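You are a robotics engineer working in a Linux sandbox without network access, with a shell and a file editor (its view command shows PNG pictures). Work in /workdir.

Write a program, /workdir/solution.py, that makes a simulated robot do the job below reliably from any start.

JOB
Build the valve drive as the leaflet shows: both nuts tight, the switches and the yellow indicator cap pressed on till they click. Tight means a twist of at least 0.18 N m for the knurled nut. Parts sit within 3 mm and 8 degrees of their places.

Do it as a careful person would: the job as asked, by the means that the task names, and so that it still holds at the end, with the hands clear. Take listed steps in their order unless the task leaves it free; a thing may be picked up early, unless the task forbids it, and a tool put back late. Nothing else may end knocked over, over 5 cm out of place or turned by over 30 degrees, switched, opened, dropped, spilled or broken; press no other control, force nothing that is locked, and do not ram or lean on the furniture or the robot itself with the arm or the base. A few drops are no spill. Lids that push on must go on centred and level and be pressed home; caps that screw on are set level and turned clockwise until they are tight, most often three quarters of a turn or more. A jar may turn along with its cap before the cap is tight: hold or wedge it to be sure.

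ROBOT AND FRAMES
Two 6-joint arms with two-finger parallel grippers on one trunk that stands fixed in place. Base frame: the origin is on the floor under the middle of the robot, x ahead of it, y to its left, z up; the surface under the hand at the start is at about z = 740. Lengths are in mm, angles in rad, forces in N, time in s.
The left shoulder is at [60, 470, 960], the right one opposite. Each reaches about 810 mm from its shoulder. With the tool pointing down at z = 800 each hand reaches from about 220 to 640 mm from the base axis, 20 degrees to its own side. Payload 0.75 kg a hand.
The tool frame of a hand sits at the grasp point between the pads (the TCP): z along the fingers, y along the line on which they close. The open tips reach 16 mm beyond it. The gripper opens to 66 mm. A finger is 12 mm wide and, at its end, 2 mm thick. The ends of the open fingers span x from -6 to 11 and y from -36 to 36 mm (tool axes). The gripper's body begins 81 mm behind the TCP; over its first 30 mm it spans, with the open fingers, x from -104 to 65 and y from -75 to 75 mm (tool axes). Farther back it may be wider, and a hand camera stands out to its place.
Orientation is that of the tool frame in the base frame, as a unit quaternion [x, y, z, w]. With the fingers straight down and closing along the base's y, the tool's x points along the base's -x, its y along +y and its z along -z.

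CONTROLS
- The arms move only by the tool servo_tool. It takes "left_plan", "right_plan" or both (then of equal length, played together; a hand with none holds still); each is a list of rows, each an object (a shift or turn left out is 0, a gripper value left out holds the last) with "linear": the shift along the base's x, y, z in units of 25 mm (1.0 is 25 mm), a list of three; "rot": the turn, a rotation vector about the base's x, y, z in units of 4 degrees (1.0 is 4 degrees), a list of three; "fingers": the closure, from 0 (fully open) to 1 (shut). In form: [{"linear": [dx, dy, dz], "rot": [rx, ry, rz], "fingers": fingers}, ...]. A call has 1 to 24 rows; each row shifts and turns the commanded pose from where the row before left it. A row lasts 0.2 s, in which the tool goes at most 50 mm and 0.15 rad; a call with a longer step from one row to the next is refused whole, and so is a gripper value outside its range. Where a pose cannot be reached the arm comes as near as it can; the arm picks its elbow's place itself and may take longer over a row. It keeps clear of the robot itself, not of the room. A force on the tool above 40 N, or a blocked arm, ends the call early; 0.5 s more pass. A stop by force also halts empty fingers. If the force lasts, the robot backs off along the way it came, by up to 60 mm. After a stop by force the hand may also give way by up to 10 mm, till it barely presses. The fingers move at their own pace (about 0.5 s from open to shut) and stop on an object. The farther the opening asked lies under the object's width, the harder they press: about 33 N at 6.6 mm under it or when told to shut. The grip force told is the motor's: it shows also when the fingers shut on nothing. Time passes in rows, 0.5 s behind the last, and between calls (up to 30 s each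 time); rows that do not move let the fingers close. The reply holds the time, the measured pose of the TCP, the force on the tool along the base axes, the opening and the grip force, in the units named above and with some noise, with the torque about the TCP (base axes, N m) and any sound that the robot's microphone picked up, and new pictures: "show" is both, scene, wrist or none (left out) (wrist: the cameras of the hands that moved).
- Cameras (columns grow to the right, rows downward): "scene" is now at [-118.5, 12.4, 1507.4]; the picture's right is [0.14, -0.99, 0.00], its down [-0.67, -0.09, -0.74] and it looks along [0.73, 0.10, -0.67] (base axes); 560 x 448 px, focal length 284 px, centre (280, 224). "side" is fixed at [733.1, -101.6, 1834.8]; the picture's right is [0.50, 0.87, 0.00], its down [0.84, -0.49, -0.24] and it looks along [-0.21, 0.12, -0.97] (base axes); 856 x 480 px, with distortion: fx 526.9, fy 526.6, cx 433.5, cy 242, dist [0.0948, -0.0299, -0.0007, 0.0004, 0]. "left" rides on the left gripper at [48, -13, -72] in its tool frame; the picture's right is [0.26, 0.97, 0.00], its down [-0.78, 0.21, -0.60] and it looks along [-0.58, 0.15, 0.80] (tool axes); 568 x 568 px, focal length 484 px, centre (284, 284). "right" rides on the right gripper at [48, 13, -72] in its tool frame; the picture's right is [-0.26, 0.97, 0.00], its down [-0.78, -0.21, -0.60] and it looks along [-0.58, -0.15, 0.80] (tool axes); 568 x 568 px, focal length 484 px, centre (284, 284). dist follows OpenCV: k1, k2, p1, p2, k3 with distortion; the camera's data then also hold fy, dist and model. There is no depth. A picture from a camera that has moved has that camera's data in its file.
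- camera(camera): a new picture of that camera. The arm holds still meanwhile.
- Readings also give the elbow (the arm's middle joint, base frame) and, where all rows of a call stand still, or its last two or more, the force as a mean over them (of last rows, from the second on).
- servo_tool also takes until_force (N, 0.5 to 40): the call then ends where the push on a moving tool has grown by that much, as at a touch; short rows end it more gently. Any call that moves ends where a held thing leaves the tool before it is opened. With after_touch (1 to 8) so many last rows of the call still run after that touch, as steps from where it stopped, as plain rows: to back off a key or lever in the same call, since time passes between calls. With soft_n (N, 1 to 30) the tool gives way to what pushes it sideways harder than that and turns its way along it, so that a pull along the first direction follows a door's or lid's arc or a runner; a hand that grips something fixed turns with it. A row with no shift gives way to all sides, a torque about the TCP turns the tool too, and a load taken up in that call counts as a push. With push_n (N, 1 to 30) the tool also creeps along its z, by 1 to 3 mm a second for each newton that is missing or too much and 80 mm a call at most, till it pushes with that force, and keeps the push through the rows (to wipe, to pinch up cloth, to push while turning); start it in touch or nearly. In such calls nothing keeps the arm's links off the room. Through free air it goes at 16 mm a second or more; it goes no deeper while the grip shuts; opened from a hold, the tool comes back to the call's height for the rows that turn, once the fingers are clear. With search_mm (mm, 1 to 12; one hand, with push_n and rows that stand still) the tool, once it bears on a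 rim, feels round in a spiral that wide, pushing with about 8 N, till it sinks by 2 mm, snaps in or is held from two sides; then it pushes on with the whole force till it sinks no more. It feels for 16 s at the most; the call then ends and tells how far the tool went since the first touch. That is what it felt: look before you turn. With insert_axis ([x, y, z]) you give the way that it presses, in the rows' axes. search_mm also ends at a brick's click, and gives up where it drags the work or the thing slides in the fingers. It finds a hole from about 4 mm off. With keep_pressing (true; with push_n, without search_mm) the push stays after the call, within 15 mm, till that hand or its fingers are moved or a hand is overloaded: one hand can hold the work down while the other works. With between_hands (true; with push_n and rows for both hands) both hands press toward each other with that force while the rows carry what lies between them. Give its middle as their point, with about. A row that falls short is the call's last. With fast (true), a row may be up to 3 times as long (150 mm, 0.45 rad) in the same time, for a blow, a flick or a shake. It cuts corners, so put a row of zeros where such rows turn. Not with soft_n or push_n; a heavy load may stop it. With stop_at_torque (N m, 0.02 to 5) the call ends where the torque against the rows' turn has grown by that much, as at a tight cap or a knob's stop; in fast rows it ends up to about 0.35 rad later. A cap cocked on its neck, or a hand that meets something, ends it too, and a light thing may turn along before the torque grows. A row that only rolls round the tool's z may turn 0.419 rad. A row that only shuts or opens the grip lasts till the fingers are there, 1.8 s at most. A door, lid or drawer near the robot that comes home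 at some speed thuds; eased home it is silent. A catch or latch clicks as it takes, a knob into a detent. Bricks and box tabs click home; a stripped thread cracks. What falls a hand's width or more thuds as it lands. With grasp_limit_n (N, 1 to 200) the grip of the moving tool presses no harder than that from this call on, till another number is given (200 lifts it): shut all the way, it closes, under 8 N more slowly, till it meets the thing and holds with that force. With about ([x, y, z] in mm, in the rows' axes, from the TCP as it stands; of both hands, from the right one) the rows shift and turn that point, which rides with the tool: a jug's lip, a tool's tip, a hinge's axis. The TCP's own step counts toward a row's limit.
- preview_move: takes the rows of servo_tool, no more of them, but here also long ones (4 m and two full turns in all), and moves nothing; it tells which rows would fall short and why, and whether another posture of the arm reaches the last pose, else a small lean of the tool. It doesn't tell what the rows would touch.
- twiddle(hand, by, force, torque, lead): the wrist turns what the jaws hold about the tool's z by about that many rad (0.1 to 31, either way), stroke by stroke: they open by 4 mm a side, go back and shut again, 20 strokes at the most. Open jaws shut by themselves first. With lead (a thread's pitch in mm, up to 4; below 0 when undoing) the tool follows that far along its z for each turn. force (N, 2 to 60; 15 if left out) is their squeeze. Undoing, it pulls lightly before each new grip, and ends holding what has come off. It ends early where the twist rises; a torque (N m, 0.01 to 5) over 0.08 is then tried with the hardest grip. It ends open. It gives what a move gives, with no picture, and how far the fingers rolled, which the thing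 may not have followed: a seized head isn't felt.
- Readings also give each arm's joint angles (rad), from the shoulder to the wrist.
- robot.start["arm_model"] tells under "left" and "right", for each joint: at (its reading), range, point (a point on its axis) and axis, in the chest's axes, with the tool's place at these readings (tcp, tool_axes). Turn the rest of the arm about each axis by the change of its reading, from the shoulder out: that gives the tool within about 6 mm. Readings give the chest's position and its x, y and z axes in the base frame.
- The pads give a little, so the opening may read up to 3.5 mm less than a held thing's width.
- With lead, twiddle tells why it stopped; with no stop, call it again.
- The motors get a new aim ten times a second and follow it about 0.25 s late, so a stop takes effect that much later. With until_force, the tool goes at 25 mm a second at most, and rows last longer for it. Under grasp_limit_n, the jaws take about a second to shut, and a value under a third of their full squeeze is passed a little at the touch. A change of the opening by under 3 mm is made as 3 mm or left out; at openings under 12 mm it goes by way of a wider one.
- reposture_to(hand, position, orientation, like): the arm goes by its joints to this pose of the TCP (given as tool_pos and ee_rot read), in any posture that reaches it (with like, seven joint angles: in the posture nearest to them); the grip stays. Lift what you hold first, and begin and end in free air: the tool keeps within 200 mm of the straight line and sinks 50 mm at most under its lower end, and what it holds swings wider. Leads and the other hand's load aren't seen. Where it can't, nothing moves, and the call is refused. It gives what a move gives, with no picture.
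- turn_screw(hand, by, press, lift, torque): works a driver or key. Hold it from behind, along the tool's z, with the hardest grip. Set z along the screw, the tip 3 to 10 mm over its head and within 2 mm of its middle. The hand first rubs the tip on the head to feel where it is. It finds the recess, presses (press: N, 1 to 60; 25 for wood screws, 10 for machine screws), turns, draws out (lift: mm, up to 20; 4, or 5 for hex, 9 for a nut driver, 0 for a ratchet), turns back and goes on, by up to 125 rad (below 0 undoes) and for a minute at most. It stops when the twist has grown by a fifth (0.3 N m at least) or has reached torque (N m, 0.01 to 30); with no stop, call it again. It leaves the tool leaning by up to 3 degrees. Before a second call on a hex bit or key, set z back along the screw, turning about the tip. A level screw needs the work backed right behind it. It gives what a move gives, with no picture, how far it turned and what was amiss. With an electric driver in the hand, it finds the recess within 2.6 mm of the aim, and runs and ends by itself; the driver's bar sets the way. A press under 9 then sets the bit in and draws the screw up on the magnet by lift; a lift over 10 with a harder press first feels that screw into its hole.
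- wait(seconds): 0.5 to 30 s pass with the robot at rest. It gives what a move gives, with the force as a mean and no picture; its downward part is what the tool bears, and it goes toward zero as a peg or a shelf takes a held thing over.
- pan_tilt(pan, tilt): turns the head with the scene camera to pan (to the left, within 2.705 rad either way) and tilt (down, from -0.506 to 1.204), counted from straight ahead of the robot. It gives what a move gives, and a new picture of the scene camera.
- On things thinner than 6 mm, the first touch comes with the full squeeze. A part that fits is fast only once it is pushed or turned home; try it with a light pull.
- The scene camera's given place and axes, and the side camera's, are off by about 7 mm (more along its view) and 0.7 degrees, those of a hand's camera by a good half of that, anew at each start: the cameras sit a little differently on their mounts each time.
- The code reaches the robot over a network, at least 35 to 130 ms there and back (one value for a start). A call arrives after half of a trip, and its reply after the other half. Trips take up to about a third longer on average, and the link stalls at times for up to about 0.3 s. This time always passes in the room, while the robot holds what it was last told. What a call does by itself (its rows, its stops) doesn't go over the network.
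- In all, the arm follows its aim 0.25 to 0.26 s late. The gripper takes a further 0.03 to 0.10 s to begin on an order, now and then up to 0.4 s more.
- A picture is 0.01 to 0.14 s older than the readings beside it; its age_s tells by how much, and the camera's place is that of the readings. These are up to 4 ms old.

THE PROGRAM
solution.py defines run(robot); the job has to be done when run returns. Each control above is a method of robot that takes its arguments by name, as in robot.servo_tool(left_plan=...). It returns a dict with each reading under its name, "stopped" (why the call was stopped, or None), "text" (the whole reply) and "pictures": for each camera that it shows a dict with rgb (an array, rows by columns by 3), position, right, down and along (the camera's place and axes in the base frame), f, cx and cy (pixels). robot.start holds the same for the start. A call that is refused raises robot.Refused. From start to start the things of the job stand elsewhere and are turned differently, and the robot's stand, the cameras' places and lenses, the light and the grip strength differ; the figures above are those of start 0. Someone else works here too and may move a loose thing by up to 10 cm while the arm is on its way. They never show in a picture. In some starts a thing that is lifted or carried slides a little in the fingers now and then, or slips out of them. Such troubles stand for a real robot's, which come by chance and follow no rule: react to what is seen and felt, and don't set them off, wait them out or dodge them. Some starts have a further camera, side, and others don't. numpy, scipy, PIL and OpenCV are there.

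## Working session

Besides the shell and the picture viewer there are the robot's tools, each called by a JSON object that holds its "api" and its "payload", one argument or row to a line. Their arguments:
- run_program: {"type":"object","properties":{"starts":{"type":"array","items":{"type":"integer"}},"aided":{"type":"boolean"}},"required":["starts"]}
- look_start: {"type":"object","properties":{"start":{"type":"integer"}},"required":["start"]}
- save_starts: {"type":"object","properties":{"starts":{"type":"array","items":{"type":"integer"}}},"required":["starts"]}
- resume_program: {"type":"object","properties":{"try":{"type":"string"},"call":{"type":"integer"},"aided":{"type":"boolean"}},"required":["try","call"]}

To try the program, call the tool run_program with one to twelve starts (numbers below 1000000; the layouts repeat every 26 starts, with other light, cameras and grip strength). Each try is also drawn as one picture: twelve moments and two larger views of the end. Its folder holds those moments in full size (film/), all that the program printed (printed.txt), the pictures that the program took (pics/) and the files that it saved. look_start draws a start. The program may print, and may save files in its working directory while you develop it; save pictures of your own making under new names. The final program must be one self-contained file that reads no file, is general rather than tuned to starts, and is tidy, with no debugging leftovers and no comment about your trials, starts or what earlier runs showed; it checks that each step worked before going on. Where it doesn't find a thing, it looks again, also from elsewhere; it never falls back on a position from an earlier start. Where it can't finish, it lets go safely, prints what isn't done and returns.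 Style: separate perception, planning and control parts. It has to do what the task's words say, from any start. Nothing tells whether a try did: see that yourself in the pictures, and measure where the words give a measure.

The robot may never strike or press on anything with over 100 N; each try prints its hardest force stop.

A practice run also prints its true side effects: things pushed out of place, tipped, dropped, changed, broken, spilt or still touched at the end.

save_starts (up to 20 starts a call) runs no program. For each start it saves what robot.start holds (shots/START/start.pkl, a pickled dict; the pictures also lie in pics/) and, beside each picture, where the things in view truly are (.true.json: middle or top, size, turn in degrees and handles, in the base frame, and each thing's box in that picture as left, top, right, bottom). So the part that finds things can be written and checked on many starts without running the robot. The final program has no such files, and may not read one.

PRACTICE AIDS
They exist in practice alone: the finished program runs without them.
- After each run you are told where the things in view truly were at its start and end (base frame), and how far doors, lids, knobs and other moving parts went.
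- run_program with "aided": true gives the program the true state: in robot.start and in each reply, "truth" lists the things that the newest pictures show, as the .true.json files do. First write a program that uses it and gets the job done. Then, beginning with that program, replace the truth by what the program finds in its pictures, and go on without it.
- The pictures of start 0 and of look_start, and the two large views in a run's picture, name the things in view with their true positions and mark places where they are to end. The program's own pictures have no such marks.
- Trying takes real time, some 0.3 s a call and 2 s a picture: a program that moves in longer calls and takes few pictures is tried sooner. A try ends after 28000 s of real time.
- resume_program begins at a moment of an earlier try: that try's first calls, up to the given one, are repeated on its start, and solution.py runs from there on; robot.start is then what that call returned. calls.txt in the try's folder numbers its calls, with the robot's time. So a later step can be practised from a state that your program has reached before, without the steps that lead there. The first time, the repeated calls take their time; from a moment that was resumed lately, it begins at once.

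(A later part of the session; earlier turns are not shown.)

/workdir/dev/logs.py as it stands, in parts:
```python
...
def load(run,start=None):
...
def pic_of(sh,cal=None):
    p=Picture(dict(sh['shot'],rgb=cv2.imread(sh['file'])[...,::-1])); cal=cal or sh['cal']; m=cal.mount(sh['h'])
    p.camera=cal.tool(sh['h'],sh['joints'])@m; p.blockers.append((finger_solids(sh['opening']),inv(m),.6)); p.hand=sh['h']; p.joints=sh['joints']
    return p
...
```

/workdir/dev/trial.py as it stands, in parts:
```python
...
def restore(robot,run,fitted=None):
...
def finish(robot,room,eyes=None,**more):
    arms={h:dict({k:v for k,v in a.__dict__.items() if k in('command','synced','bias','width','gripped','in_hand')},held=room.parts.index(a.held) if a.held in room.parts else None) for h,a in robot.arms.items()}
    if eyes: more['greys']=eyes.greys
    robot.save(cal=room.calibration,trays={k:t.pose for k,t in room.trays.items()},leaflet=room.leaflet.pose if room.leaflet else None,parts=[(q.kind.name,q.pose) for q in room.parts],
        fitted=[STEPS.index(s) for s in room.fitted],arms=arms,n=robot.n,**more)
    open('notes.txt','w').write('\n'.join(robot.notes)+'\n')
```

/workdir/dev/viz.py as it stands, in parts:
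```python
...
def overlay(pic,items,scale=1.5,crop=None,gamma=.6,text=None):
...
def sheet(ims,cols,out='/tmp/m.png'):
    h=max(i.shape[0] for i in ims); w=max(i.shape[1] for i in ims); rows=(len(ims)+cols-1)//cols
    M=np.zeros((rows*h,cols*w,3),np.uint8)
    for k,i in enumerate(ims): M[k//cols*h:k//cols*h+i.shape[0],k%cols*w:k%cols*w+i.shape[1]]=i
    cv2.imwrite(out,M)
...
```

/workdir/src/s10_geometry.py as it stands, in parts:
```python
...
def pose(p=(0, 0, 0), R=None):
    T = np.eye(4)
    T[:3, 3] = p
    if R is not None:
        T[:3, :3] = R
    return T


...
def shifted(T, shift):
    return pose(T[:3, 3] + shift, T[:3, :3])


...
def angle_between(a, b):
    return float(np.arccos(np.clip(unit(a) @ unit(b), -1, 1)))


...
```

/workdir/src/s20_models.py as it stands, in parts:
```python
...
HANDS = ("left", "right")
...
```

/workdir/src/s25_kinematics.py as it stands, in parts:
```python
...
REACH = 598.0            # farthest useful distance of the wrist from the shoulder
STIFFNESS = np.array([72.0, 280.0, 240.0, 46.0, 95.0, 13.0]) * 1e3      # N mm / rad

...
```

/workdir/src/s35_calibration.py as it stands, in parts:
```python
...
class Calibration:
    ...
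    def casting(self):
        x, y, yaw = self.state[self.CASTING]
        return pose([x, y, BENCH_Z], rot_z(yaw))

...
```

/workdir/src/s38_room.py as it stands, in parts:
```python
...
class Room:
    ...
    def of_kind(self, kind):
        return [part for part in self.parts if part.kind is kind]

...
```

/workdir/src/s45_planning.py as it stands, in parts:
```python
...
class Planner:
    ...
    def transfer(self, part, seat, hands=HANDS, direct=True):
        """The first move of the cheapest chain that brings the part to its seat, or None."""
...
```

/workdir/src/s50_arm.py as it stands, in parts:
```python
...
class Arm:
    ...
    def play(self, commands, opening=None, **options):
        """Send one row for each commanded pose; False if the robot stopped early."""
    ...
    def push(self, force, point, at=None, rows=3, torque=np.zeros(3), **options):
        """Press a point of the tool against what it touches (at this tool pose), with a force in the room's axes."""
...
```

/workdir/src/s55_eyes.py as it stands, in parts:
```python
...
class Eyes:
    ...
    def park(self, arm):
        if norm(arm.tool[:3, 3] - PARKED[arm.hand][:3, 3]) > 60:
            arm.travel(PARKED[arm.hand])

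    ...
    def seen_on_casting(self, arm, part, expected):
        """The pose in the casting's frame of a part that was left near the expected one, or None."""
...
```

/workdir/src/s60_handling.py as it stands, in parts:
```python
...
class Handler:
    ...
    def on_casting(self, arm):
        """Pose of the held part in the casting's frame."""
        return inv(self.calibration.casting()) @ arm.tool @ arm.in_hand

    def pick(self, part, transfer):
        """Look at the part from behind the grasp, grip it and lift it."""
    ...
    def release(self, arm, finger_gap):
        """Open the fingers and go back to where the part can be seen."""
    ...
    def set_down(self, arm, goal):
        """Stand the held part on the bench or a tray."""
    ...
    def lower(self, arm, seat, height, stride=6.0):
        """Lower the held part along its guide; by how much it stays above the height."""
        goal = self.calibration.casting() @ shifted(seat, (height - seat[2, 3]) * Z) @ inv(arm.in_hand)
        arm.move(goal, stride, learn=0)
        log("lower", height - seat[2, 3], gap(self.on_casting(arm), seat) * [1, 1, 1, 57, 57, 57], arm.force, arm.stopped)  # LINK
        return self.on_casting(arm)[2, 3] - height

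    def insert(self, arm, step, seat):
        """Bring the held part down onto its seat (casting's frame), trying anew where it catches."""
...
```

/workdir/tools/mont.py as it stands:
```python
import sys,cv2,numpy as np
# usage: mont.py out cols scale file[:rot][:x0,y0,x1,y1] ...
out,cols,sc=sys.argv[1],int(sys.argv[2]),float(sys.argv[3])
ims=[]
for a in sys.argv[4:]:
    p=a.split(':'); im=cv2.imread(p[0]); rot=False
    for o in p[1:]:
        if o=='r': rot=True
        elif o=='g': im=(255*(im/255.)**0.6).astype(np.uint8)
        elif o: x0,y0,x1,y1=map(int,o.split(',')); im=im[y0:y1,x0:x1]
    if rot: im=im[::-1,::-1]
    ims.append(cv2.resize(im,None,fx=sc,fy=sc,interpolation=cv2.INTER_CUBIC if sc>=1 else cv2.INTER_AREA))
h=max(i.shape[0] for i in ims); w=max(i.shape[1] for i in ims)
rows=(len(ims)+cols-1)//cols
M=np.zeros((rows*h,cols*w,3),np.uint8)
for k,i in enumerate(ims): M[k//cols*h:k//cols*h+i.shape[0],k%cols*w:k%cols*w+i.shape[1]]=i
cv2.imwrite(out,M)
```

```bash
cd /workdir && cut -c1-200 runs/019_start2/notes.txt | sed 's/  */ /g'; cat runs/019_start2/printed.txt
```

```text
354 560s shut 23.90 lead [-3.6 12.5 2.8 -0.6 -0. -7.6] q6 127.5 F [ 1. -0.7 3.6] M [-0.4 3.4 0.6] [96.4 0. 88. ] ["left joints allow a turn about the tool's z of: [5.236, -0.698]"]
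356 564s -88 23.90 lead [-2.6 14.7 -8. 1.9 1. -4.6] q6 83.1 F [-6.3 3.2 2.6] M [ 0.2 -0.2 0.5] [95.8 0.7 88. ] ["left joints allow a turn about the tool's z of: [4.363, -1.571]"]
358 567s -44 23.90 lead [ 1.8 12.9 -5.1 -2.1 -6.2 -2.5] q6 39.0 F [-1.7 1.2 3.8] M [0.8 2.7 0.9] [96.2 1.7 87.7] ["left joints allow a turn about the tool's z of: [3.665, -2.269]"]
360 570s 1 23.60 lead [ 3.4 15.5 -9.3 5.4 -3.7 -6.9] q6 -4.5 F [-9.4 7.8 -0.2] M [-1.3 -1.9 0.7] [96.7 2.3 87.8] ["left joints allow a turn about the tool's z of: [2.967, -3.142]"]
362 574s 45 23.20 lead [ 5.3 -12.9 1.7 3.2 -2.7 -0.9] q6 -48.7 F [ 9.6 -5.8 -3.8] M [2.1 3. 0.3] [97.4 1.8 87.6] ["left joints allow a turn about the tool's z of: [2.094, -3.84]"]
364 577s 89 23.20 lead [ 6.4 -12.1 1. 1.3 1.5 -6.8] q6 -92.3 F [10.7 -6.3 -3.5] M [0.3 1.8 0.5] [97.8 1.1 87.6] ["left joints allow a turn about the tool's z of: [1.396, -4.538]"]
366 580s 133 23.20 lead [ -1.2 -15.2 6.1 -0.7 -3. -11. ] q6 -136.3 F [ 8.6 -6.3 -8.3] M [0.3 1.6 0.4] [97.5 0.7 87.3] ["left joints allow a turn about the tool's z of: [0.524, -5.411]"]
368 581s truth [([486.0, 197.0, 830.0], -6.0, [823.0, 837.0])]
372 591s shut 23.90 lead [ 1.3 -9.2 6.1 -3.4 -2.6 2.7] q6 127.2 F [10.2 -7.9 -0.4] M [1. 3.5 0.5] [96.5 0.1 88.1] ["left joints allow a turn about the tool's z of: [5.236, -0.698]"]
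374 595s -88 23.90 lead [-3.1 13.9 -2.9 -0. -7.2 -4.3] q6 83.1 F [-3. 2. 3.9] M [2.1 1.6 0.2] [96.4 1.1 87.8] ["left joints allow a turn about the tool's z of: [4.363, -1.571]"]
376 598s -44 23.20 lead [ 3.4 16.7 -7.7 2.6 -3.3 -4.2] q6 39.1 F [-5.7 4.5 1.6] M [-1.3 -0.6 0.2] [96.4 1.5 87.7] ["left joints allow a turn about the tool's z of: [3.665, -2.269]"]
378 601s 1 23.20 lead [ 4.2 15.5 -4.9 3.5 -7.9 -4.2] q6 -4.7 F [-10.2 7.9 -0.3] M [-1.1 -2.8 0.5] [97. 1.9 87.8] ["left joints allow a turn about the tool's z of: [2.967, -3.142]"]
380 605s 45 23.20 lead [ 5.5 -7.7 -1.2 3.8 -0.8 -4.5] q6 -48.4 F [10.7 -6.2 -3.4] M [2.3 3.9 0.3] [97.6 1.9 87.7] ["left joints allow a turn about the tool's z of: [2.094, -3.84]"]
382 608s 89 23.20 lead [ 6. -7.5 -2.9 3.4 4.4 -7. ] q6 -92.3 F [11.9 -6.5 -1.5] M [2. 3.5 0.7] [97.9 1.4 87.2] ["left joints allow a turn about the tool's z of: [1.396, -4.538]"]
384 611s 133 23.20 lead [ 2.1 -11.4 6.3 -2. -4.3 3.2] q6 -137.1 F [ 7.7 -4.6 -1.8] M [1.4 0.2 0.3] [97.8 0.7 87.5] ["left joints allow a turn about the tool's z of: [0.524, -5.411]"]
386 612s truth [([486.0, 197.0, 829.0], 83.0, [822.0, 836.0])]
390 622s shut 23.90 lead [ 3.9 -7.5 13.1 -1.1 -14.2 8.6] q6 127.0 F [ 7.8 -4.5 0.2] M [-0.2 0.6 0.2] [96.4 0.2 88.2] ["left joints allow a turn about the tool's z of: [5.236, -0.698]"]
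392 626s -88 23.60 lead [-3.6 17.3 -4.4 -0.5 -6.3 -0.4] q6 82.9 F [-10.3 6.7 0.3] M [-2.9 -2.4 0. ] [96.1 0.9 87.9] ["left joints allow a turn about the tool's z of: [4.363, -1.571]"]
394 629s -44 23.20 lead [ 4.7 19.3 -7.7 4.1 -4.4 -8.1] q6 39.4 F [-10.7 8.5 1.1] M [-0.1 -1.7 0.9] [96.6 1.4 87.8] ["left joints allow a turn about the tool's z of: [3.665, -2.269]"]
396 632s -21 23.20 lead [ 5.1 16.7 -3.7 3.8 -8.4 -5.8] q6 16.5 F [-10.8 7.9 1.8] M [-0.5 -2.1 0.5] [96.8 1.4 87.4] ["left joints allow a turn about the tool's z of: [3.316, -2.793]"]
398 634s 2 23.20 lead [ 6.3 19.2 -8. 3.3 -13. -2.1] q6 -6.5 F [-3.1 4.5 8. ] M [2.9 3. 0.4] [97.3 1.5 87.4] ["left joints allow a turn about the tool's z of: [2.793, -3.142]"]
400 637s 25 23.20 lead [ 5.3 -9.3 7.6 3.9 -13.4 -5.7] q6 -29.0 F [ 6.9 -4.2 -3.4] M [1. 3.9 0.7] [97.1 1.6 87.6] ["left joints allow a turn about the tool's z of: [2.443, -3.491]"]
402 640s 48 23.20 lead [ 5.5 -7.4 3.2 6.2 -8. -2.2] q6 -52.0 F [ 9.2 -5.3 -4.1] M [ 2. 4.1 -0.1] [97.4 1.8 87.3] ["left joints allow a turn about the tool's z of: [2.094, -3.84]"]
404 642s 71 23.20 lead [ 6.7 -7. 2.3 3.6 -5. -8. ] q6 -74.4 F [ 9.4 -6.3 -1.2] M [2.2 4.6 0.8] [97.6 1.4 87.2] ["left joints allow a turn about the tool's z of: [1.745, -4.363]"]
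406 645s 94 23.20 lead [ 6.4 -5.9 0.6 3.2 -2.3 -7.1] q6 -97.4 F [11. -5.6 0.1] M [2.6 3.7 0.8] [97.7 1.3 87.2] ["left joints allow a turn about the tool's z of: [1.222, -4.712]"]
408 648s 117 23.20 lead [ 8.1 -8. 5.1 2.9 -6.8 -7.5] q6 -120.3 F [11.3 -6.8 0.2] M [0.3 1. 0.3] [97.9 1.1 87.3] ["left joints allow a turn about the tool's z of: [0.873, -5.061]"]
410 651s 140 23.20 lead [ 2.3 -8.8 5. -0.6 -4.8 1.5] q6 -143.9 F [ 8. -5.9 -5.7] M [3.8 0.8 0.3] [97.7 0.7 86.8] ["left joints allow a turn about the tool's z of: [0.524, -5.585]"]
412 652s truth [([486.0, 197.0, 828.0], 166.0, [821.0, 835.0])]
416 662s shut 23.20 lead [ -0.7 -7.9 11.9 -1.6 -12.3 7.4] q6 127.2 F [ 7.9 -5.2 0.3] M [ 2.6 -1. -0.5] [96. -0. 87.2] ["left joints allow a turn about the tool's z of: [5.236, -0.698]"]
418 665s -109 23.20 lead [-2.7 16.1 -1.3 -4.5 -9. -2.5] q6 104.2 F [-10.3 6.2 -0.4] M [-1.7 -2.6 0.5] [95.6 0.4 87. ] ["left joints allow a turn about the tool's z of: [4.887, -1.222]"]
420 667s -86 23.20 lead [-2. 17.2 -3.5 -4.7 -9.9 -1.6] q6 81.2 F [-9.8 7. 1.2] M [-2.8 -3.5 0.3] [95.3 1.1 86.9] ["left joints allow a turn about the tool's z of: [4.363, -1.571]"]
422 670s -63 23.20 lead [ -3.6 16.7 -3. -2.6 -13.7 0.9] q6 58.2 F [-11.9 7.1 1.7] M [-1.7 -3. 0.6] [95.2 1.9 86.8] ["left joints allow a turn about the tool's z of: [4.014, -1.92]"]
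424 673s -40 23.20 lead [ 3.2 17.6 -4.4 -3.1 -14.3 -36.4] q6 37.6 F [-5.9 2.5 4.8] M [-1.7 1.9 3.3] [95.5 2.4 86.8] ["left joints allow a turn about the tool's z of: [3.665, -2.443]"]
426 675s -37 23.20 lead [ 3.4 16.6 14.7 -2.1 -27.3 -40.1] q6 34.4 F [-1.7 0.4 10.7] M [2.6 2.4 4.2] [95.6 2.4 86.7] ["left joints allow a turn about the tool's z of: [3.491, -2.443]"]
428 676s -33 23.20 lead [ 4.3 18.5 10.9 -3.6 -23.4 -48.5] q6 31.4 F [-0.6 0.9 9.4] M [3.1 2.3 5.2] [95.6 2.5 86.7] ["left joints allow a turn about the tool's z of: [3.491, -2.443]"]
430 678s -30 23.20 lead [ 2.9 18.4 -5.9 -1.9 -24.5 -61.2] q6 28.7 F [-15.9 10.2 3.4] M [-2.3 0. 5.5] [95.5 2.7 86.7] ["left joints allow a turn about the tool's z of: [3.491, -2.618]"]
432 680s -26 23.20 lead [ 2.6 17.4 -1.6 1.7 -27.5 -59. ] q6 25.2 F [-15.3 8.2 5. ] M [ 2.1 -2.3 5.6] [95.5 2.9 86.7] ["left joints allow a turn about the tool's z of: [3.316, -2.618]"]
434 682s -23 23.60 lead [ 5.4 17.9 11. -7.5 -25.9 -62.1] q6 22.0 F [-3.5 1.9 13.5] M [1.3 3.8 6.5] [95.5 3.1 86.6] ["left joints allow a turn about the tool's z of: [3.316, -2.618]"]
436 684s -19 23.90 lead [ 1.9 18.6 7.2 1.1 -25.5 -68.6] q6 18.9 F [-6.4 4.1 10.3] M [0.3 2.3 6.2] [95.3 3.6 86.4] ["left joints allow a turn about the tool's z of: [3.316, -2.793]"]
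438 686s -16 23.90 lead [ 2.4 18.7 -7.6 5.2 -27.5 -62. ] q6 15.1 F [-15.4 9.6 9.2] M [ 3.7 -0.8 5.3] [95.3 4.1 86.4] ["left joints allow a turn about the tool's z of: [3.142, -2.793]"]
440 688s -13 24.30 lead [ 3. 18.4 -7. 2.5 -32. -66.5] q6 12.0 F [-18.2 12.2 7.7] M [ 0.4 -1. 5.8] [95.2 4.9 86.5] ["left joints allow a turn about the tool's z of: [3.142, -2.793]"]
442 690s -9 24.30 lead [ 4.9 19.7 -9.4 1.3 -31.3 -58.1] q6 8.1 F [-21.3 13.8 8.8] M [-0.3 -0.8 5.4] [95.3 5.5 86.5] ["left joints allow a turn about the tool's z of: [3.142, -2.967]"]
444 692s -6 24.70 lead [ 3.9 18.2 -6.7 -1. -34.5 -66.5] q6 5.2 F [-19.5 11.5 9.4] M [0.8 0.8 5.4] [95.4 5.6 86.5] ["left joints allow a turn about the tool's z of: [2.967, -2.967]"]
446 694s -2 24.70 lead [ 4.1 17.3 -2.9 4. -37.1 -55.4] q6 1.1 F [-16.2 10.5 10.2] M [ 3.3 -1.8 5. ] [95.3 5.8 86.4] ["left joints allow a turn about the tool's z of: [2.967, -2.967]"]
448 696s 1 24.30 lead [ 4.6 17.2 -3.2 5.3 -39.6 -35. ] q6 -3.5 F [-13.3 9.1 12.2] M [1.5 2. 3.5] [95.7 6.5 86.4] ["left joints allow a turn about the tool's z of: [2.967, -3.142]"]
450 697s 5 23.90 lead [ 6.3 17. -2.6 6.7 -43.2 -29.8] q6 -7.2 F [-16.2 10.9 12.4] M [3.8 0.4 2.6] [96.7 7.3 86.6] ["left joints allow a turn about the tool's z of: [2.793, -3.142]"]
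452 699s 8 23.60 lead [ 6.9 21. 3.5 7.6 -36.1 -31.5] q6 -10.5 F [-5.8 3.9 15.4] M [3.4 2.1 3.5] [97. 8. 86.5] ["left joints allow a turn about the tool's z of: [2.793, -3.142]"]
454 701s 11 23.20 lead [ 7.9 21.5 -12.8 8.1 -34. -1.2] q6 -15.6 F [-15.5 11.8 8.6] M [ 3. 2.2 -0.7] [97.7 7.8 86.6] ["left joints allow a turn about the tool's z of: [2.793, -3.316]"]
456 703s 15 23.20 lead [ 8.3 21.5 -12.4 6.5 -30.8 -2.1] q6 -19.0 F [-12.6 10.3 10.6] M [ 2.4 3.1 -0.5] [97.8 7. 86.7] ["left joints allow a turn about the tool's z of: [2.618, -3.316]"]
458 705s 18 23.20 lead [ 7.7 19. -7.9 8.4 -33.9 -11.4] q6 -21.9 F [-19.6 13.7 5.2] M [-0.9 -0.4 0.3] [98. 6.5 86.7] ["left joints allow a turn about the tool's z of: [2.618, -3.316]"]
460 707s 22 23.20 lead [ 8.8 17.9 -6.1 6.4 -33.1 -17.6] q6 -24.9 F [-18.8 14.4 6. ] M [-0.3 -0.4 1.3] [98.3 5.9 86.6] ["left joints allow a turn about the tool's z of: [2.618, -3.491]"]
462 709s 25 23.20 lead [ 8.3 16. -1.5 6.5 -33.6 -28.8] q6 -27.7 F [-12.9 9.2 5.4] M [1.6 1.4 2.7] [98.2 5.1 86.6] ["left joints allow a turn about the tool's z of: [2.443, -3.491]"]
464 711s 29 23.60 lead [ 9.3 13.2 12.9 4.5 -30.1 -46.6] q6 -30.1 F [ 1.1 0.1 11.2] M [1.9 4. 4.2] [98.4 4.6 86.4] ["left joints allow a turn about the tool's z of: [2.443, -3.491]"]
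466 713s 32 23.90 lead [ 9.8 14. 10.7 4.6 -23.9 -48.5] q6 -33.4 F [ 0.3 0.5 11. ] M [2.5 3.5 4.3] [98.9 3.9 86.4] ["left joints allow a turn about the tool's z of: [2.443, -3.665]"]
468 714s 36 23.90 lead [ 10.1 15.9 13.1 4.5 -25.7 -62.1] q6 -36.0 F [-4. 2.9 6.4] M [0.1 2.7 5.3] [99. 3.8 86.3] ["left joints allow a turn about the tool's z of: [2.269, -3.665]"]
470 716s truth [([488.0, 196.0, 828.0], 58.0, [821.0, 835.0])]
```

```bash
cd /workdir
sed -i 's/46.0, 95.0, 13.0/46.0, 95.0, 10.4/' src/s25_kinematics.py
cat > solution.py <<'E'
import sys; sys.path.insert(0,'/workdir/dev')
from trial import *
def run(robot):
    robot,room,planner,arms,eyes,log=restore(robot,'014_start2',range(8)); H=Handler(eyes); cal=room.calibration
    S=[1,1,1,57,57,57]
    def extra(arm): return [l for l in arm.text.split('\n') if not l.startswith(('left','right','chest','head','time'))]
    def truth(arm):
        log('truth',[(t['name'],t['centre'],t['yaw'],t['foot_top_z']) for t in robot.now if t['centre'][2]>824])
    try:
        for i in (10,11,12,13,14):
            step=STEPS[i]; part=sorted(room.of_kind(step.kind),key=lambda p:-p.pose[2,2])[0]
            for attempt in range(4):
              try:
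                tr=planner.transfer(part,cal.casting()@step.seat,hands=HANDS); seat=inv(cal.casting())@tr.goal
                log('==',step.kind.name,tr.hand,tr.seated,'lean %.0f'%(angle_between((tr.goal@tr.grasp)[:3,2],-Z)/DEG),tr.grasp[:3,3],tr.width)
                H.pick(part,tr); arm=arms[tr.hand]
                if not tr.seated: H.set_down(arm,tr.goal); continue
                break
              except Setback as e: log('SETBACK',e)
            H.aim(arm,step,seat,0*X); h=step.entries[0]
            while h>seat[2,3]-4:
                h-=3 if h>step.entries[0]-7 or h<seat[2,3]+6 else 8
                if H.lower(arm,seat,h,3)>4: break
            if step.kind not in CAMS:
                for f in (4,8,12,16,20,25,30,35):
                    T=H.on_casting(arm); at=cal.casting()@shifted(seat,(T[2,3]-seat[2,3])*Z)@inv(arm.in_hand)
                    arm.push(-f*Z,arm.in_hand[:3,3],at,rows=2); log('push',f,gap(H.on_casting(arm),seat)*S,arm.force,arm.opening,arm.stopped,extra(arm))
                    if arm.stopped or 'click' in arm.text: break
                arm.push(-1*Z,arm.in_hand[:3,3],rows=2)
            H.release(arm,RELEASE_GAP); T=eyes.seen_on_casting(arm,part,seat); log('seen',None if T is None else gap(T,seat)*S); truth(arm); room.fit(step,part)
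        for a in arms.values(): eyes.park(a)
    except Exception: print(traceback.format_exc()[-700:])
    finish(robot,room,eyes)
E
```

```text
(no output)
```

{"api": "resume_program", "payload": {
  "try": "014_start2",
  "call": 235,
  "aided": true
}}

```text
start 2: the program ran to its end; ended at 350 s after 32 calls; force stops 1, the hardest at 40 N; side effects: none; picture: runs/020_start2/film.png
truly, at the start (base frame, mm): valve drive casting middle [416.0, 132.0, 788.0], turned 42.0 degrees; drive motor middle [431.0, 496.0, 759.0], turned -103.0 degrees; small gear middle [382.0, 415.0, 752.0], turned -26.0 degrees; medium gear middle [353.0, 349.0, 752.0], turned 23.0 degrees; large gear middle [433.0, 554.0, 747.0], turned -72.0 degrees; output wheel middle [305.0, 552.0, 774.0], turned 162.0 degrees; top plate middle [524.0, -161.0, 757.0], turned 158.0 degrees; spacer sleeve middle [438.0, 302.0, 771.0], turned 4.0 degrees; switch cam middle [421.0, -110.0, 749.0], turned -76.0 degrees; spacer sleeve middle [426.0, 379.0, 771.0], turned 27.0 degrees; switch cam middle [437.0, -59.0, 749.0], turned -174.0 degrees; knurled nut middle [473.0, -303.0, 747.0], turned -129.0 degrees; limit switch middle [345.0, -177.0, 754.0], turned -90.0 degrees; knurled nut middle [333.0, -134.0, 752.0], turned -163.0 degrees; limit switch middle [384.0, -144.0, 751.0], turned 80.0 degrees; indicator cap middle [392.0, -296.0, 747.0], turned 116.0 degrees
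truly, at the end (base frame, mm): valve drive casting middle [416.0, 132.0, 788.0], turned 42.0 degrees; small gear middle [391.0, 109.0, 793.0], turned 40.0 degrees; medium gear middle [408.0, 125.0, 800.0], turned 100.0 degrees; large gear middle [428.0, 143.0, 807.0], turned -118.0 degrees; output wheel middle [450.0, 163.0, 817.0], turned -167.0 degrees; top plate middle [415.0, 131.0, 822.0], turned 42.0 degrees; switch cam middle [421.0, -110.0, 749.0], turned -76.0 degrees; switch cam middle [437.0, -59.0, 749.0], turned -174.0 degrees; knurled nut middle [473.0, -303.0, 747.0], turned -129.0 degrees; limit switch middle [436.0, 129.0, 832.0], turned 42.0 degrees; knurled nut middle [333.0, -134.0, 752.0], turned -163.0 degrees; limit switch middle [384.0, -144.0, 751.0], turned 80.0 degrees; indicator cap middle [392.0, -296.0, 747.0], turned 116.0 degrees; drive fittings tray middle [415.0, -150.0, 747.0], turned -90.0 degrees; gear tray middle [415.0, 410.0, 750.0], turned -90.0 degrees; valve drive leaflet middle [721.0, 163.0, 873.0], turned -93.0 degrees
Traceback (most recent call last):
  File "solution.py", line 11, in run
    step=STEPS[i]; part=sorted(room.of_kind(step.kind),key=lambda p:-p.pose[2,2])[0]
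                        ~~~~~~~~~~~~~~~~~~~~~~~~~~~~~~~~~~~~~~~~~~~~~~~~~~~~~~~~~^^^
IndexError: list index out of range
```

```bash
cd /workdir && grep -v "in hand\|casting True" runs/020_start2/notes.txt | cut -c1-330  | sed 's/  */ /g'; cat runs/020_start2/printed.txt
```

```text
235 309s == switch right True lean 35 [12.6 0. 21.6] 12
237 313s look [ 0.5 -0.2 2.9 0.2 -0.7 0.4] 0.80
240 317s at grasp [-0.2 -0.7 0.2 -0.1 -0. -0. ]
241 318s closed 11.00 12 [-0.1 -0.7 0.1 -0.1 -0. -0. ]
250 331s aim False [-2.1 -0.3 12. -0.1 0.2 0.2]
251 332s lower 5.20 [ 1.1 -0.6 7.9 0.1 -0.3 -0.3] [-2.7 -4.9 2.7] None
252 333s lower 2.20 [ 0.9 -0.3 1.8 0.1 -0.4 0.1] [-0.2 1.1 5.1] None
253 334s lower -0.80 [ 0.7 -0.3 2.1 0.2 -0.1 0.1] [ -7.8 -15.8 2.6] None
254 336s lower -3.80 [ 2.3 -0.4 1.2 0.1 -0.9 -0.1] [4.8 8.2 8.7] None
255 337s push 4 [ 1.4 -0.1 0.9 0.2 -0.5 -0.1] [ 8.2 14.2 8.5] 11.00 None []
256 338s push 8 [ 0.2 -0.3 0.8 0. -0.1 -0.1] [-0.9 -4.5 9.3] 11.00 None []
257 339s push 12 [ 0.4 -0.3 0.5 0.2 -0.2 -0.1] [ 7.7 15.1 15.9] 11.00 None []
258 340s push 16 [ 0.2 -0.1 0.5 0.3 -0.2 -0. ] [ 0.7 -2.5 16.7] 11.00 None []
259 341s push 20 [ 0.2 -0.1 0.2 0.4 -0.1 -0. ] [ 5. 8.6 21.2] 11.00 None []
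260 342s push 25 [ 0.3 -0.2 0. 0.5 -0.1 -0.1] [ 7.2 11.6 26.8] 11.00 None []
261 344s push 30 [ 0.2 -0.1 -0.3 0.7 -0. -0.2] [ 8.3 12.1 30.6] 11.00 None []
262 344s push 35 [ 0.7 -0.7 1.6 0.7 -0.3 -0.4] [-0.4 -2.8 3.4] 11.00 stopped in row 3 (right hand): the force on the tool passed its limit at 40 N (the readings are from after the stop); the commanded pose is now the measured one ['stops so far: 1, the hardest at 40 N', 'stopped in row 3 (right hand): the force on the tool pa
267 350s seen [0.6 1. 2.3 0.2 0. 0.3]
267 350s truth [('limit switch', [436.0, 129.0, 832.0], 42.0, [822.0, 841.0]), ('valve drive leaflet', [721.0, 163.0, 873.0], -93.0, [740.0, 1005.0])]
Traceback (most recent call last):
  File "solution.py", line 11, in run
    step=STEPS[i]; part=sorted(room.of_kind(step.kind),key=lambda p:-p.pose[2,2])[0]
                        ~~~~~~~~~~~~~~~~~~~~~~~~~~~~~~~~~~~~~~~~~~~~~~~~~~~~~~~~~^^^
IndexError: list index out of range
```

```bash
cd /workdir && ls runs/020_start2/pics/*.png | tail -7; python3 - <<'E'
import sys; sys.path.insert(0,'/workdir/dev')
from logs import *
D=load(20,2)
ks=set()
for c in D['calls']:
    ks|=set(c['r'])
print(ks)
print([c for c in D['calls'] if c['r']['stopped']][0]['r']['text'])
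S=D['shots']; ims=[]
for sh in S[-3:]:
    ims.append(overlay(pic_of(sh),[],1.0))
sheet(ims,3)
E
```

```text
runs/020_start2/pics/274_right.png
runs/020_start2/pics/280_right.png
runs/020_start2/pics/283_right.png
runs/020_start2/pics/285_right.png
runs/020_start2/pics/306_right.png
{'right_gripper_force', 'right_wrist_torque', 'left_tool_pos', 'left_joint angles', 'right_elbow', 'truth', 'stopped', 'left_wrist_torque', 'left_ee_rot', 'left_mean force', 'chest position', 'right_ee_rot', 'right_joint angles', 'taken', 'right_gripper_width', 'stops so far', 'right_tool_pos', 'right_mean force', 'time_s', 'left_gripper_width', 'chest axes', 'stopped in row 3 (right hand)', 'left_elbow', 'right_force', 'left_force', 'text', 'head pan, tilt', "right joints allow a turn about the tool's z of", 'left_gripper_force'}
time_s: 344.5
left_tool_pos: [302.6, 481.8, 1013.3]
left_ee_rot: [0.049, 0.998, 0.024, 0.017]
left_force: [1.0, -0.2, 1.5]
left_wrist_torque: [-0.01, 0.21, 0.01]
left_gripper_width: 66.1
left_gripper_force: 0.1
left_joint angles: [-0.012, -0.396, 0.0, 2.124, -0.045, 1.377, -0.105]
left_elbow: [-1.0, 469.0, 1260.0]
right_tool_pos: [423.5, 124.4, 848.4]
right_ee_rot: [0.897, 0.311, 0.283, -0.137]
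right_force: [-0.4, -2.8, 3.4]
right_wrist_torque: [-0.16, 0.16, -0.03]
right_gripper_width: 11.0
right_gripper_force: 32.7
right_joint angles: [1.07, 1.021, 0.0, 0.742, -0.244, 0.771, -2.62]
right_elbow: [198.1, -217.9, 1066.1]
right joints allow a turn about the tool's z of: [5.585, -0.349]
chest position: [-0.1, -0.1, 960.0]
chest axes: [[1.0, 0.0, 0.0001], [0.0, 1.0, 0.0001], [-0.0001, -0.0001, 1.0]]
head pan, tilt: [0.0, 0.75]
stops so far: 1, the hardest at 40 N
stopped in row 3 (right hand): the force on the tool passed its limit at 40 N (the readings are from after the stop); the commanded pose is now the measured one
```

View /tmp/m.png

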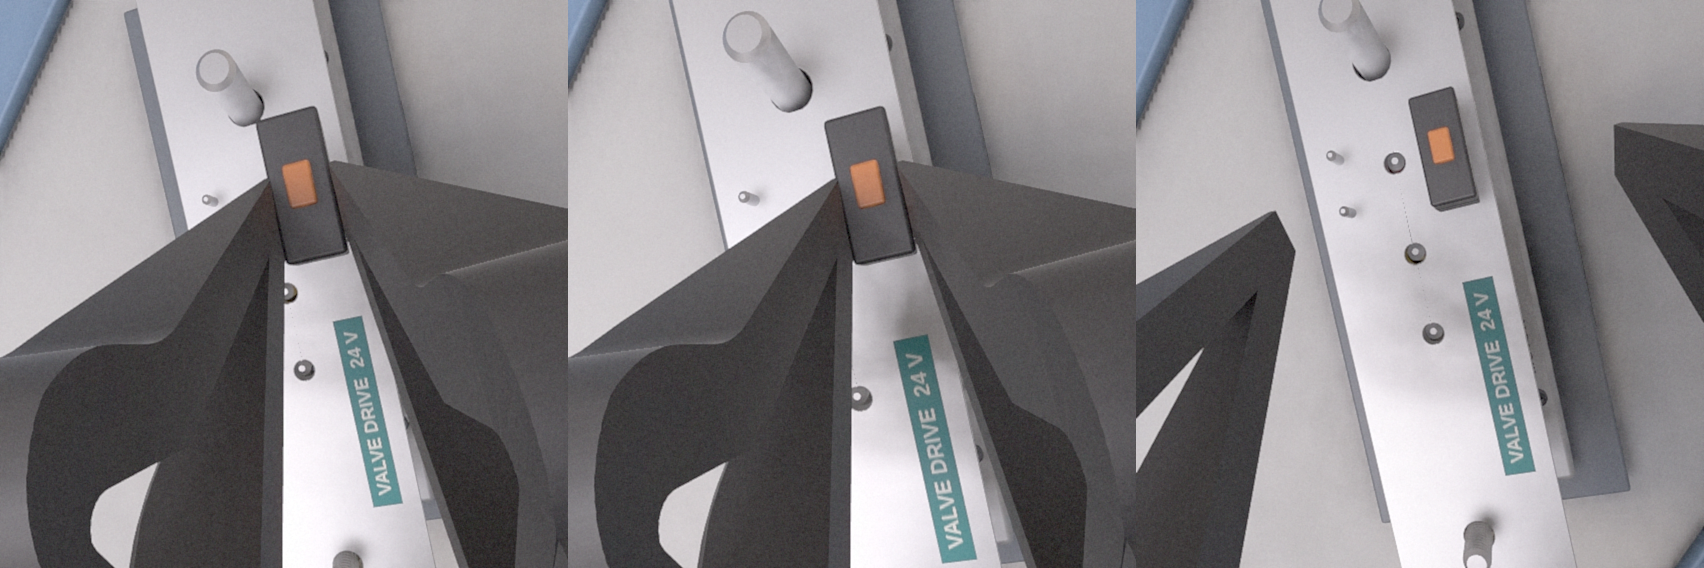

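```bash
cd /workdir && python3 - <<'E'
import sys; sys.path.insert(0,'/workdir/dev')
from logs import *
for run in (14,18,19):
  for D in load(run):
    ks={}
    for c in D['calls']:
        for k in c['r']: ks.setdefault(k,c['r'][k])
    print(run,D['start'],{k:v for k,v in ks.items() if not k.startswith(('left','right','chest','head','time','truth','text','stopped'))})
E
ls runs/00[3-8]*/pics/*.png | wc -l; ls /workdir /workdir/*.png /tmp/*.png 2>/dev/null | head -60; cat runs/020_start2/calls.txt | tail -14
```

```text
14 10 {'taken': ''}
14 2 {'taken': ''}
14 4 {'taken': ''}
18 2 {'taken': ''}
19 2 {'taken': ''}
241
/tmp/m.png
/tmp/m1.png
/tmp/m2.png
/tmp/m3.png

/workdir:
dev
pics
runs
shots
solution.py
src
start0
tools
254 335.5 s servo_tool
255 336.6 s servo_tool
256 337.8 s servo_tool
257 338.9 s servo_tool
258 340.1 s servo_tool
259 341.2 s servo_tool
260 342.4 s servo_tool
261 343.5 s servo_tool
262 344.5 s servo_tool
263 345.7 s servo_tool
264 346.6 s servo_tool
265 348.4 s servo_tool
266 349.5 s servo_tool
267 349.6 s camera
```

```bash
cd /workdir && ls pics | head -30; for r in 003 004 005 006 007 008; do for d in runs/${r}_*; do echo $d $(ls $d/pics/*.png | wc -l) $(head -c 150 $d/printed.txt | tr '\n' ' '); done; done
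```

```text
runs/003_start0 18 /workdir/runs/003_start0 ['.link', 'solution.py', 'printed.txt', 'pics'] 3.13.15 (main, Aug 5 2026, 12:25:43) [GCC 15.3.0] True left cmd [330, 300, 1
runs/004_start0 28 wrist dist 553.5893958284428 left cmd [640, 190, 950] err [-4.1 2.4 -3.3] [ 0.1 1.2 -0.3] None [-10.7, 6.2, -0.7] [0.485, 0.674, 0.0, 1.047, -0.154,
runs/005_start0 7 time_s: 172.6 left_tool_pos: [329.2, 328.2, 999.8] left_ee_rot: [0.001, 1.0, -0.003, -0.001] left_force: [5.3, -3.3, 0.3] left_mean force: [5.32, -2.7
runs/006_start0 6 [-2.6 -4.9 -0.4] [383.2 -63.9 774.6] [-6.2, -8.4, 2.8] None [-3.5 -4.8 -1.1] [381.6 -58.8 773.9] [-6.3, -7.4, 2.6] None [-3.3 -5.3 -0.4] [381. -54.4
runs/007_start0 58
runs/007_start20 58
runs/007_start3 58
runs/008_start1 4 time_s: 200.8 528.0615918636322 []
runs/008_start2 4 time_s: 187.0 496.28329586982727 []
```

```bash
cd /workdir && python3 tools/mont.py /tmp/m.png 8 0.3 $(ls runs/004_start0/pics/*.png | grep -v 000_) && ls runs/004_start0/pics/*.png | grep -v 000_ | xargs -n1 basename | tr '\n' ' '
```

```text
002_left.png 004_left.png 006_left.png 009_left.png 011_left.png 013_left.png 016_left.png 018_left.png 020_left.png 022_left.png 024_left.png 027_left.png 029_left.png 031_left.png 033_left.png 036_left.png 039_left.png 042_right.png 044_right.png 046_right.png 049_right.png 051_right.png 053_right.png 055_right.png 
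```

View /tmp/m.png

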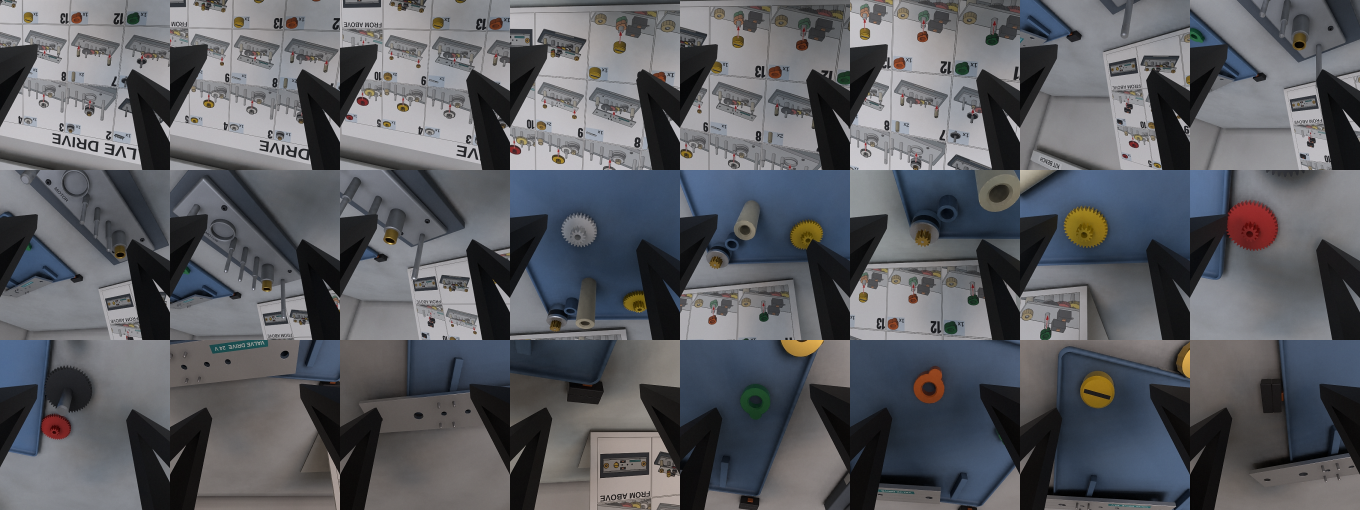

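```bash
cd /workdir && python3 - <<'E'
import cv2,numpy as np,sys
sys.path.insert(0,'dev'); from viz import sheet
def crop(f,b,s):
    im=cv2.imread('runs/004_start0/pics/'+f); x0,y0,x1,y1=b; im=im[y0:y1,x0:x1][::-1,::-1]; im=(255*(im/255.)**.6).astype(np.uint8); return cv2.resize(im,None,fx=s,fy=s,interpolation=cv2.INTER_CUBIC)
sheet([crop('009_left.png',(40,40,520,260),1.6),crop('046_right.png',(280,330,568,470),2.6),crop('013_left.png',(80,0,568,200),1.6),crop('009_left.png',(100,230,500,440),1.7)],2)
E
```

```text
(no output)
```

View /tmp/m.png

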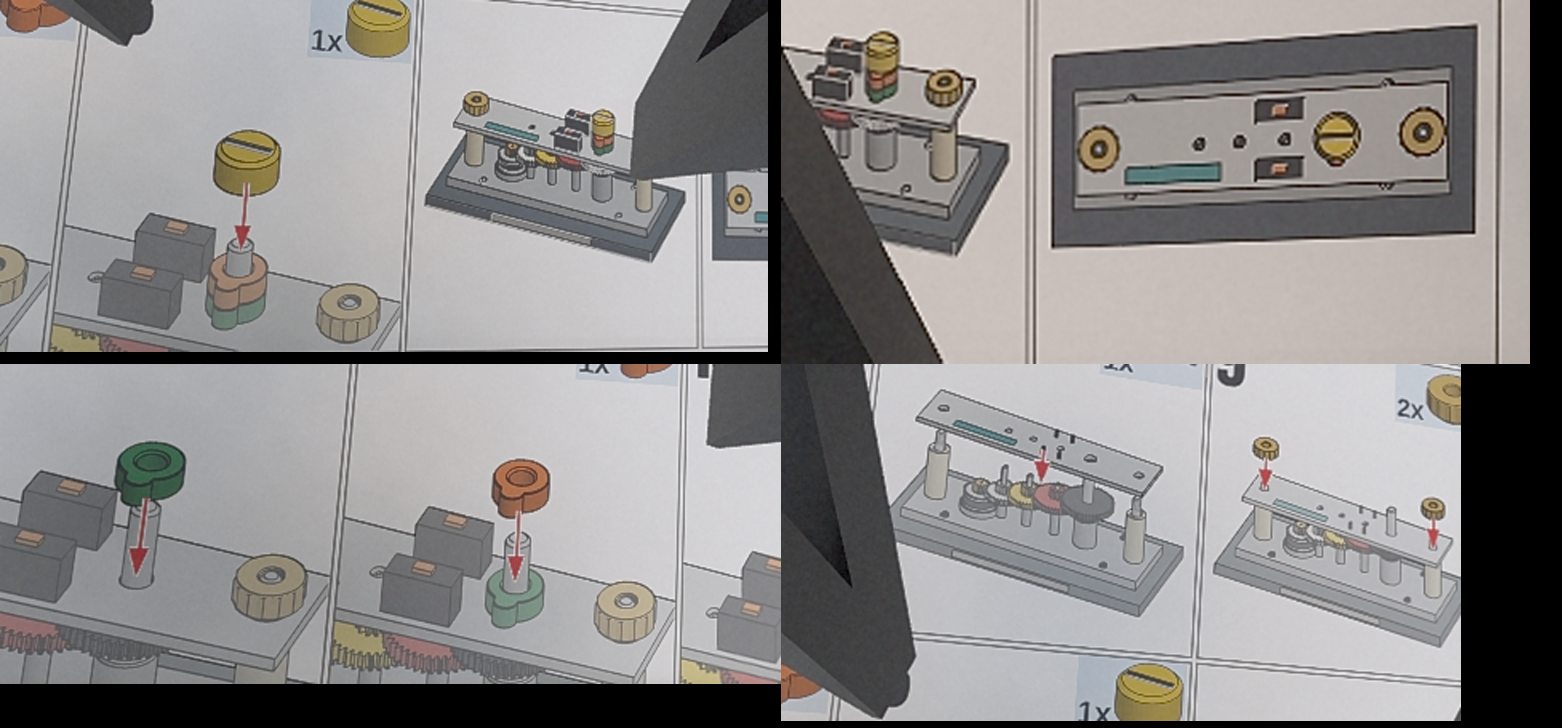

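```bash
cd /workdir && cat > solution.py <<'E'
import sys; sys.path.insert(0,'/workdir/dev')
from trial import *
def run(robot):
    robot,room,planner,arms,eyes,log=restore(robot,'014_start2',range(8)); H=Handler(eyes); cal=room.calibration
    S=[1,1,1,57,57,57]
    def extra(arm): return [l[:150] for l in arm.text.split('\n') if not l.startswith(('left','right','chest','head','time','stop'))]
    def truth(arm):
        log('truth',[(t['name'],t['centre'],t['yaw'],t['foot_top_z']) for t in robot.now if 824<t['centre'][2]<860])
    try:
        for i in (10,12,13,14):
            step=STEPS[i]; part=sorted(room.of_kind(step.kind),key=lambda p:-p.pose[2,2])[0]
            for attempt in range(4):
              try:
                tr=planner.transfer(part,cal.casting()@step.seat,hands=HANDS); seat=inv(cal.casting())@tr.goal
                log('==',step.kind.name,tr.hand,tr.seated,'lean %.0f'%(angle_between((tr.goal@tr.grasp)[:3,2],-Z)/DEG),tr.grasp[:3,3],tr.width)
                H.pick(part,tr); arm=arms[tr.hand]
                if not tr.seated: H.set_down(arm,tr.goal); continue
                break
              except Setback as e: log('SETBACK',e)
            H.aim(arm,step,seat,0*X); h=step.entries[0]
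            while h>seat[2,3]-1:
                h-=3 if h>step.entries[0]-7 or h<seat[2,3]+6 else 8
                if H.lower(arm,seat,h,3)>4: break
            def show(tag): log(tag,gap(H.on_casting(arm),seat)*S,arm.force,arm.opening,(arm.stopped or '')[:90],extra(arm))
            if step.kind not in CAMS:
                done=False
                for f in (10,16,22,30):
                    arm.play([arm.command]*8,push_n=f,insert_axis=[0,0,-1]); arm.synced=False; show('push_n %d'%f)
                    done=any('lick' in l for l in extra(arm))
                    if done or arm.stopped: break
                for d in (3,3,3,3,3,3,3,3,3,3,3,3,3,3,3,3):
                    if done or arm.stopped: break
                    arm.play([shifted(arm.command,-d*Z)]); show('deeper'); done=any('lick' in l for l in extra(arm))
            H.release(arm,RELEASE_GAP); T=eyes.seen_on_casting(arm,part,seat); log('seen',None if T is None else gap(T,seat)*S); truth(arm); room.fit(step,part)
        for a in arms.values(): eyes.park(a)
    except Exception: print(traceback.format_exc()[-700:])
    finish(robot,room,eyes)
E
```

```text
(no output)
```

{"api": "resume_program", "payload": {
  "try": "014_start2",
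  "call": 235,
  "aided": true
}}

```text
start 2: the program ran to its end; ended at 492 s after 116 calls; force stops 1, the hardest at 45 N; side effects: none; picture: runs/021_start2/film.png
truly, at the start (base frame, mm): valve drive casting middle [416.0, 132.0, 788.0], turned 42.0 degrees; drive motor middle [431.0, 496.0, 759.0], turned -103.0 degrees; small gear middle [382.0, 415.0, 752.0], turned -26.0 degrees; medium gear middle [353.0, 349.0, 752.0], turned 23.0 degrees; large gear middle [433.0, 554.0, 747.0], turned -72.0 degrees; output wheel middle [305.0, 552.0, 774.0], turned 162.0 degrees; top plate middle [524.0, -161.0, 757.0], turned 158.0 degrees; spacer sleeve middle [438.0, 302.0, 771.0], turned 4.0 degrees; switch cam middle [421.0, -110.0, 749.0], turned -76.0 degrees; spacer sleeve middle [426.0, 379.0, 771.0], turned 27.0 degrees; switch cam middle [437.0, -59.0, 749.0], turned -174.0 degrees; knurled nut middle [473.0, -303.0, 747.0], turned -129.0 degrees; limit switch middle [345.0, -177.0, 754.0], turned -90.0 degrees; knurled nut middle [333.0, -134.0, 752.0], turned -163.0 degrees; limit switch middle [384.0, -144.0, 751.0], turned 80.0 degrees; indicator cap middle [392.0, -296.0, 747.0], turned 116.0 degrees
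truly, at the end (base frame, mm): valve drive casting middle [416.0, 132.0, 788.0], turned 42.0 degrees; output wheel middle [450.0, 163.0, 817.0], turned -167.0 degrees; top plate middle [415.0, 131.0, 823.0], turned 42.0 degrees; switch cam middle [449.0, 146.0, 831.0], turned -25.0 degrees; spacer sleeve middle [345.0, 67.0, 790.0], turned 70.0 degrees; switch cam middle [452.0, 162.0, 825.0], turned 45.0 degrees; knurled nut middle [473.0, -303.0, 747.0], turned -129.0 degrees; limit switch middle [436.0, 129.0, 832.0], turned 42.0 degrees; knurled nut middle [333.0, -134.0, 752.0], turned -163.0 degrees; limit switch middle [384.0, -144.0, 751.0], turned 80.0 degrees; indicator cap middle [344.0, -313.0, 747.0], turned 117.0 degrees; drive fittings tray middle [415.0, -150.0, 747.0], turned -90.0 degrees; gear tray middle [415.0, 410.0, 750.0], turned -90.0 degrees; valve drive leaflet middle [721.0, 163.0, 873.0], turned -93.0 degrees
   ~~~~~^^^^^^^^^^^^^^^^^^^
  File "/workdir/src/s60_handling.py", line 106, in aim
    self.look_down(arm)
    ~~~~~~~~~~~~~~^^^^^
  File "/workdir/src/s60_handling.py", line 114, in look_down
    self.confirm_hold(arm, picture)
    ~~~~~~~~~~~~~~~~~^^^^^^^^^^^^^^
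  File "/workdir/src/s60_handling.py", line 65, in confirm_hold
    if arm.opening < arm.width - 5 or not self.eyes.check_hold(arm, picture):
                                          ~~~~~~~~~~~~~~~~~~~~^^^^^^^^^^^^^^
  File "/workdir/src/s55_eyes.py", line 191, in check_hold
    kind, mount = arm.held.kind, self.calibration.mount(arm.hand)
                  ^^^^^^^^^^^^^
AttributeError: 'NoneType' object has no attribute 'kind'
```

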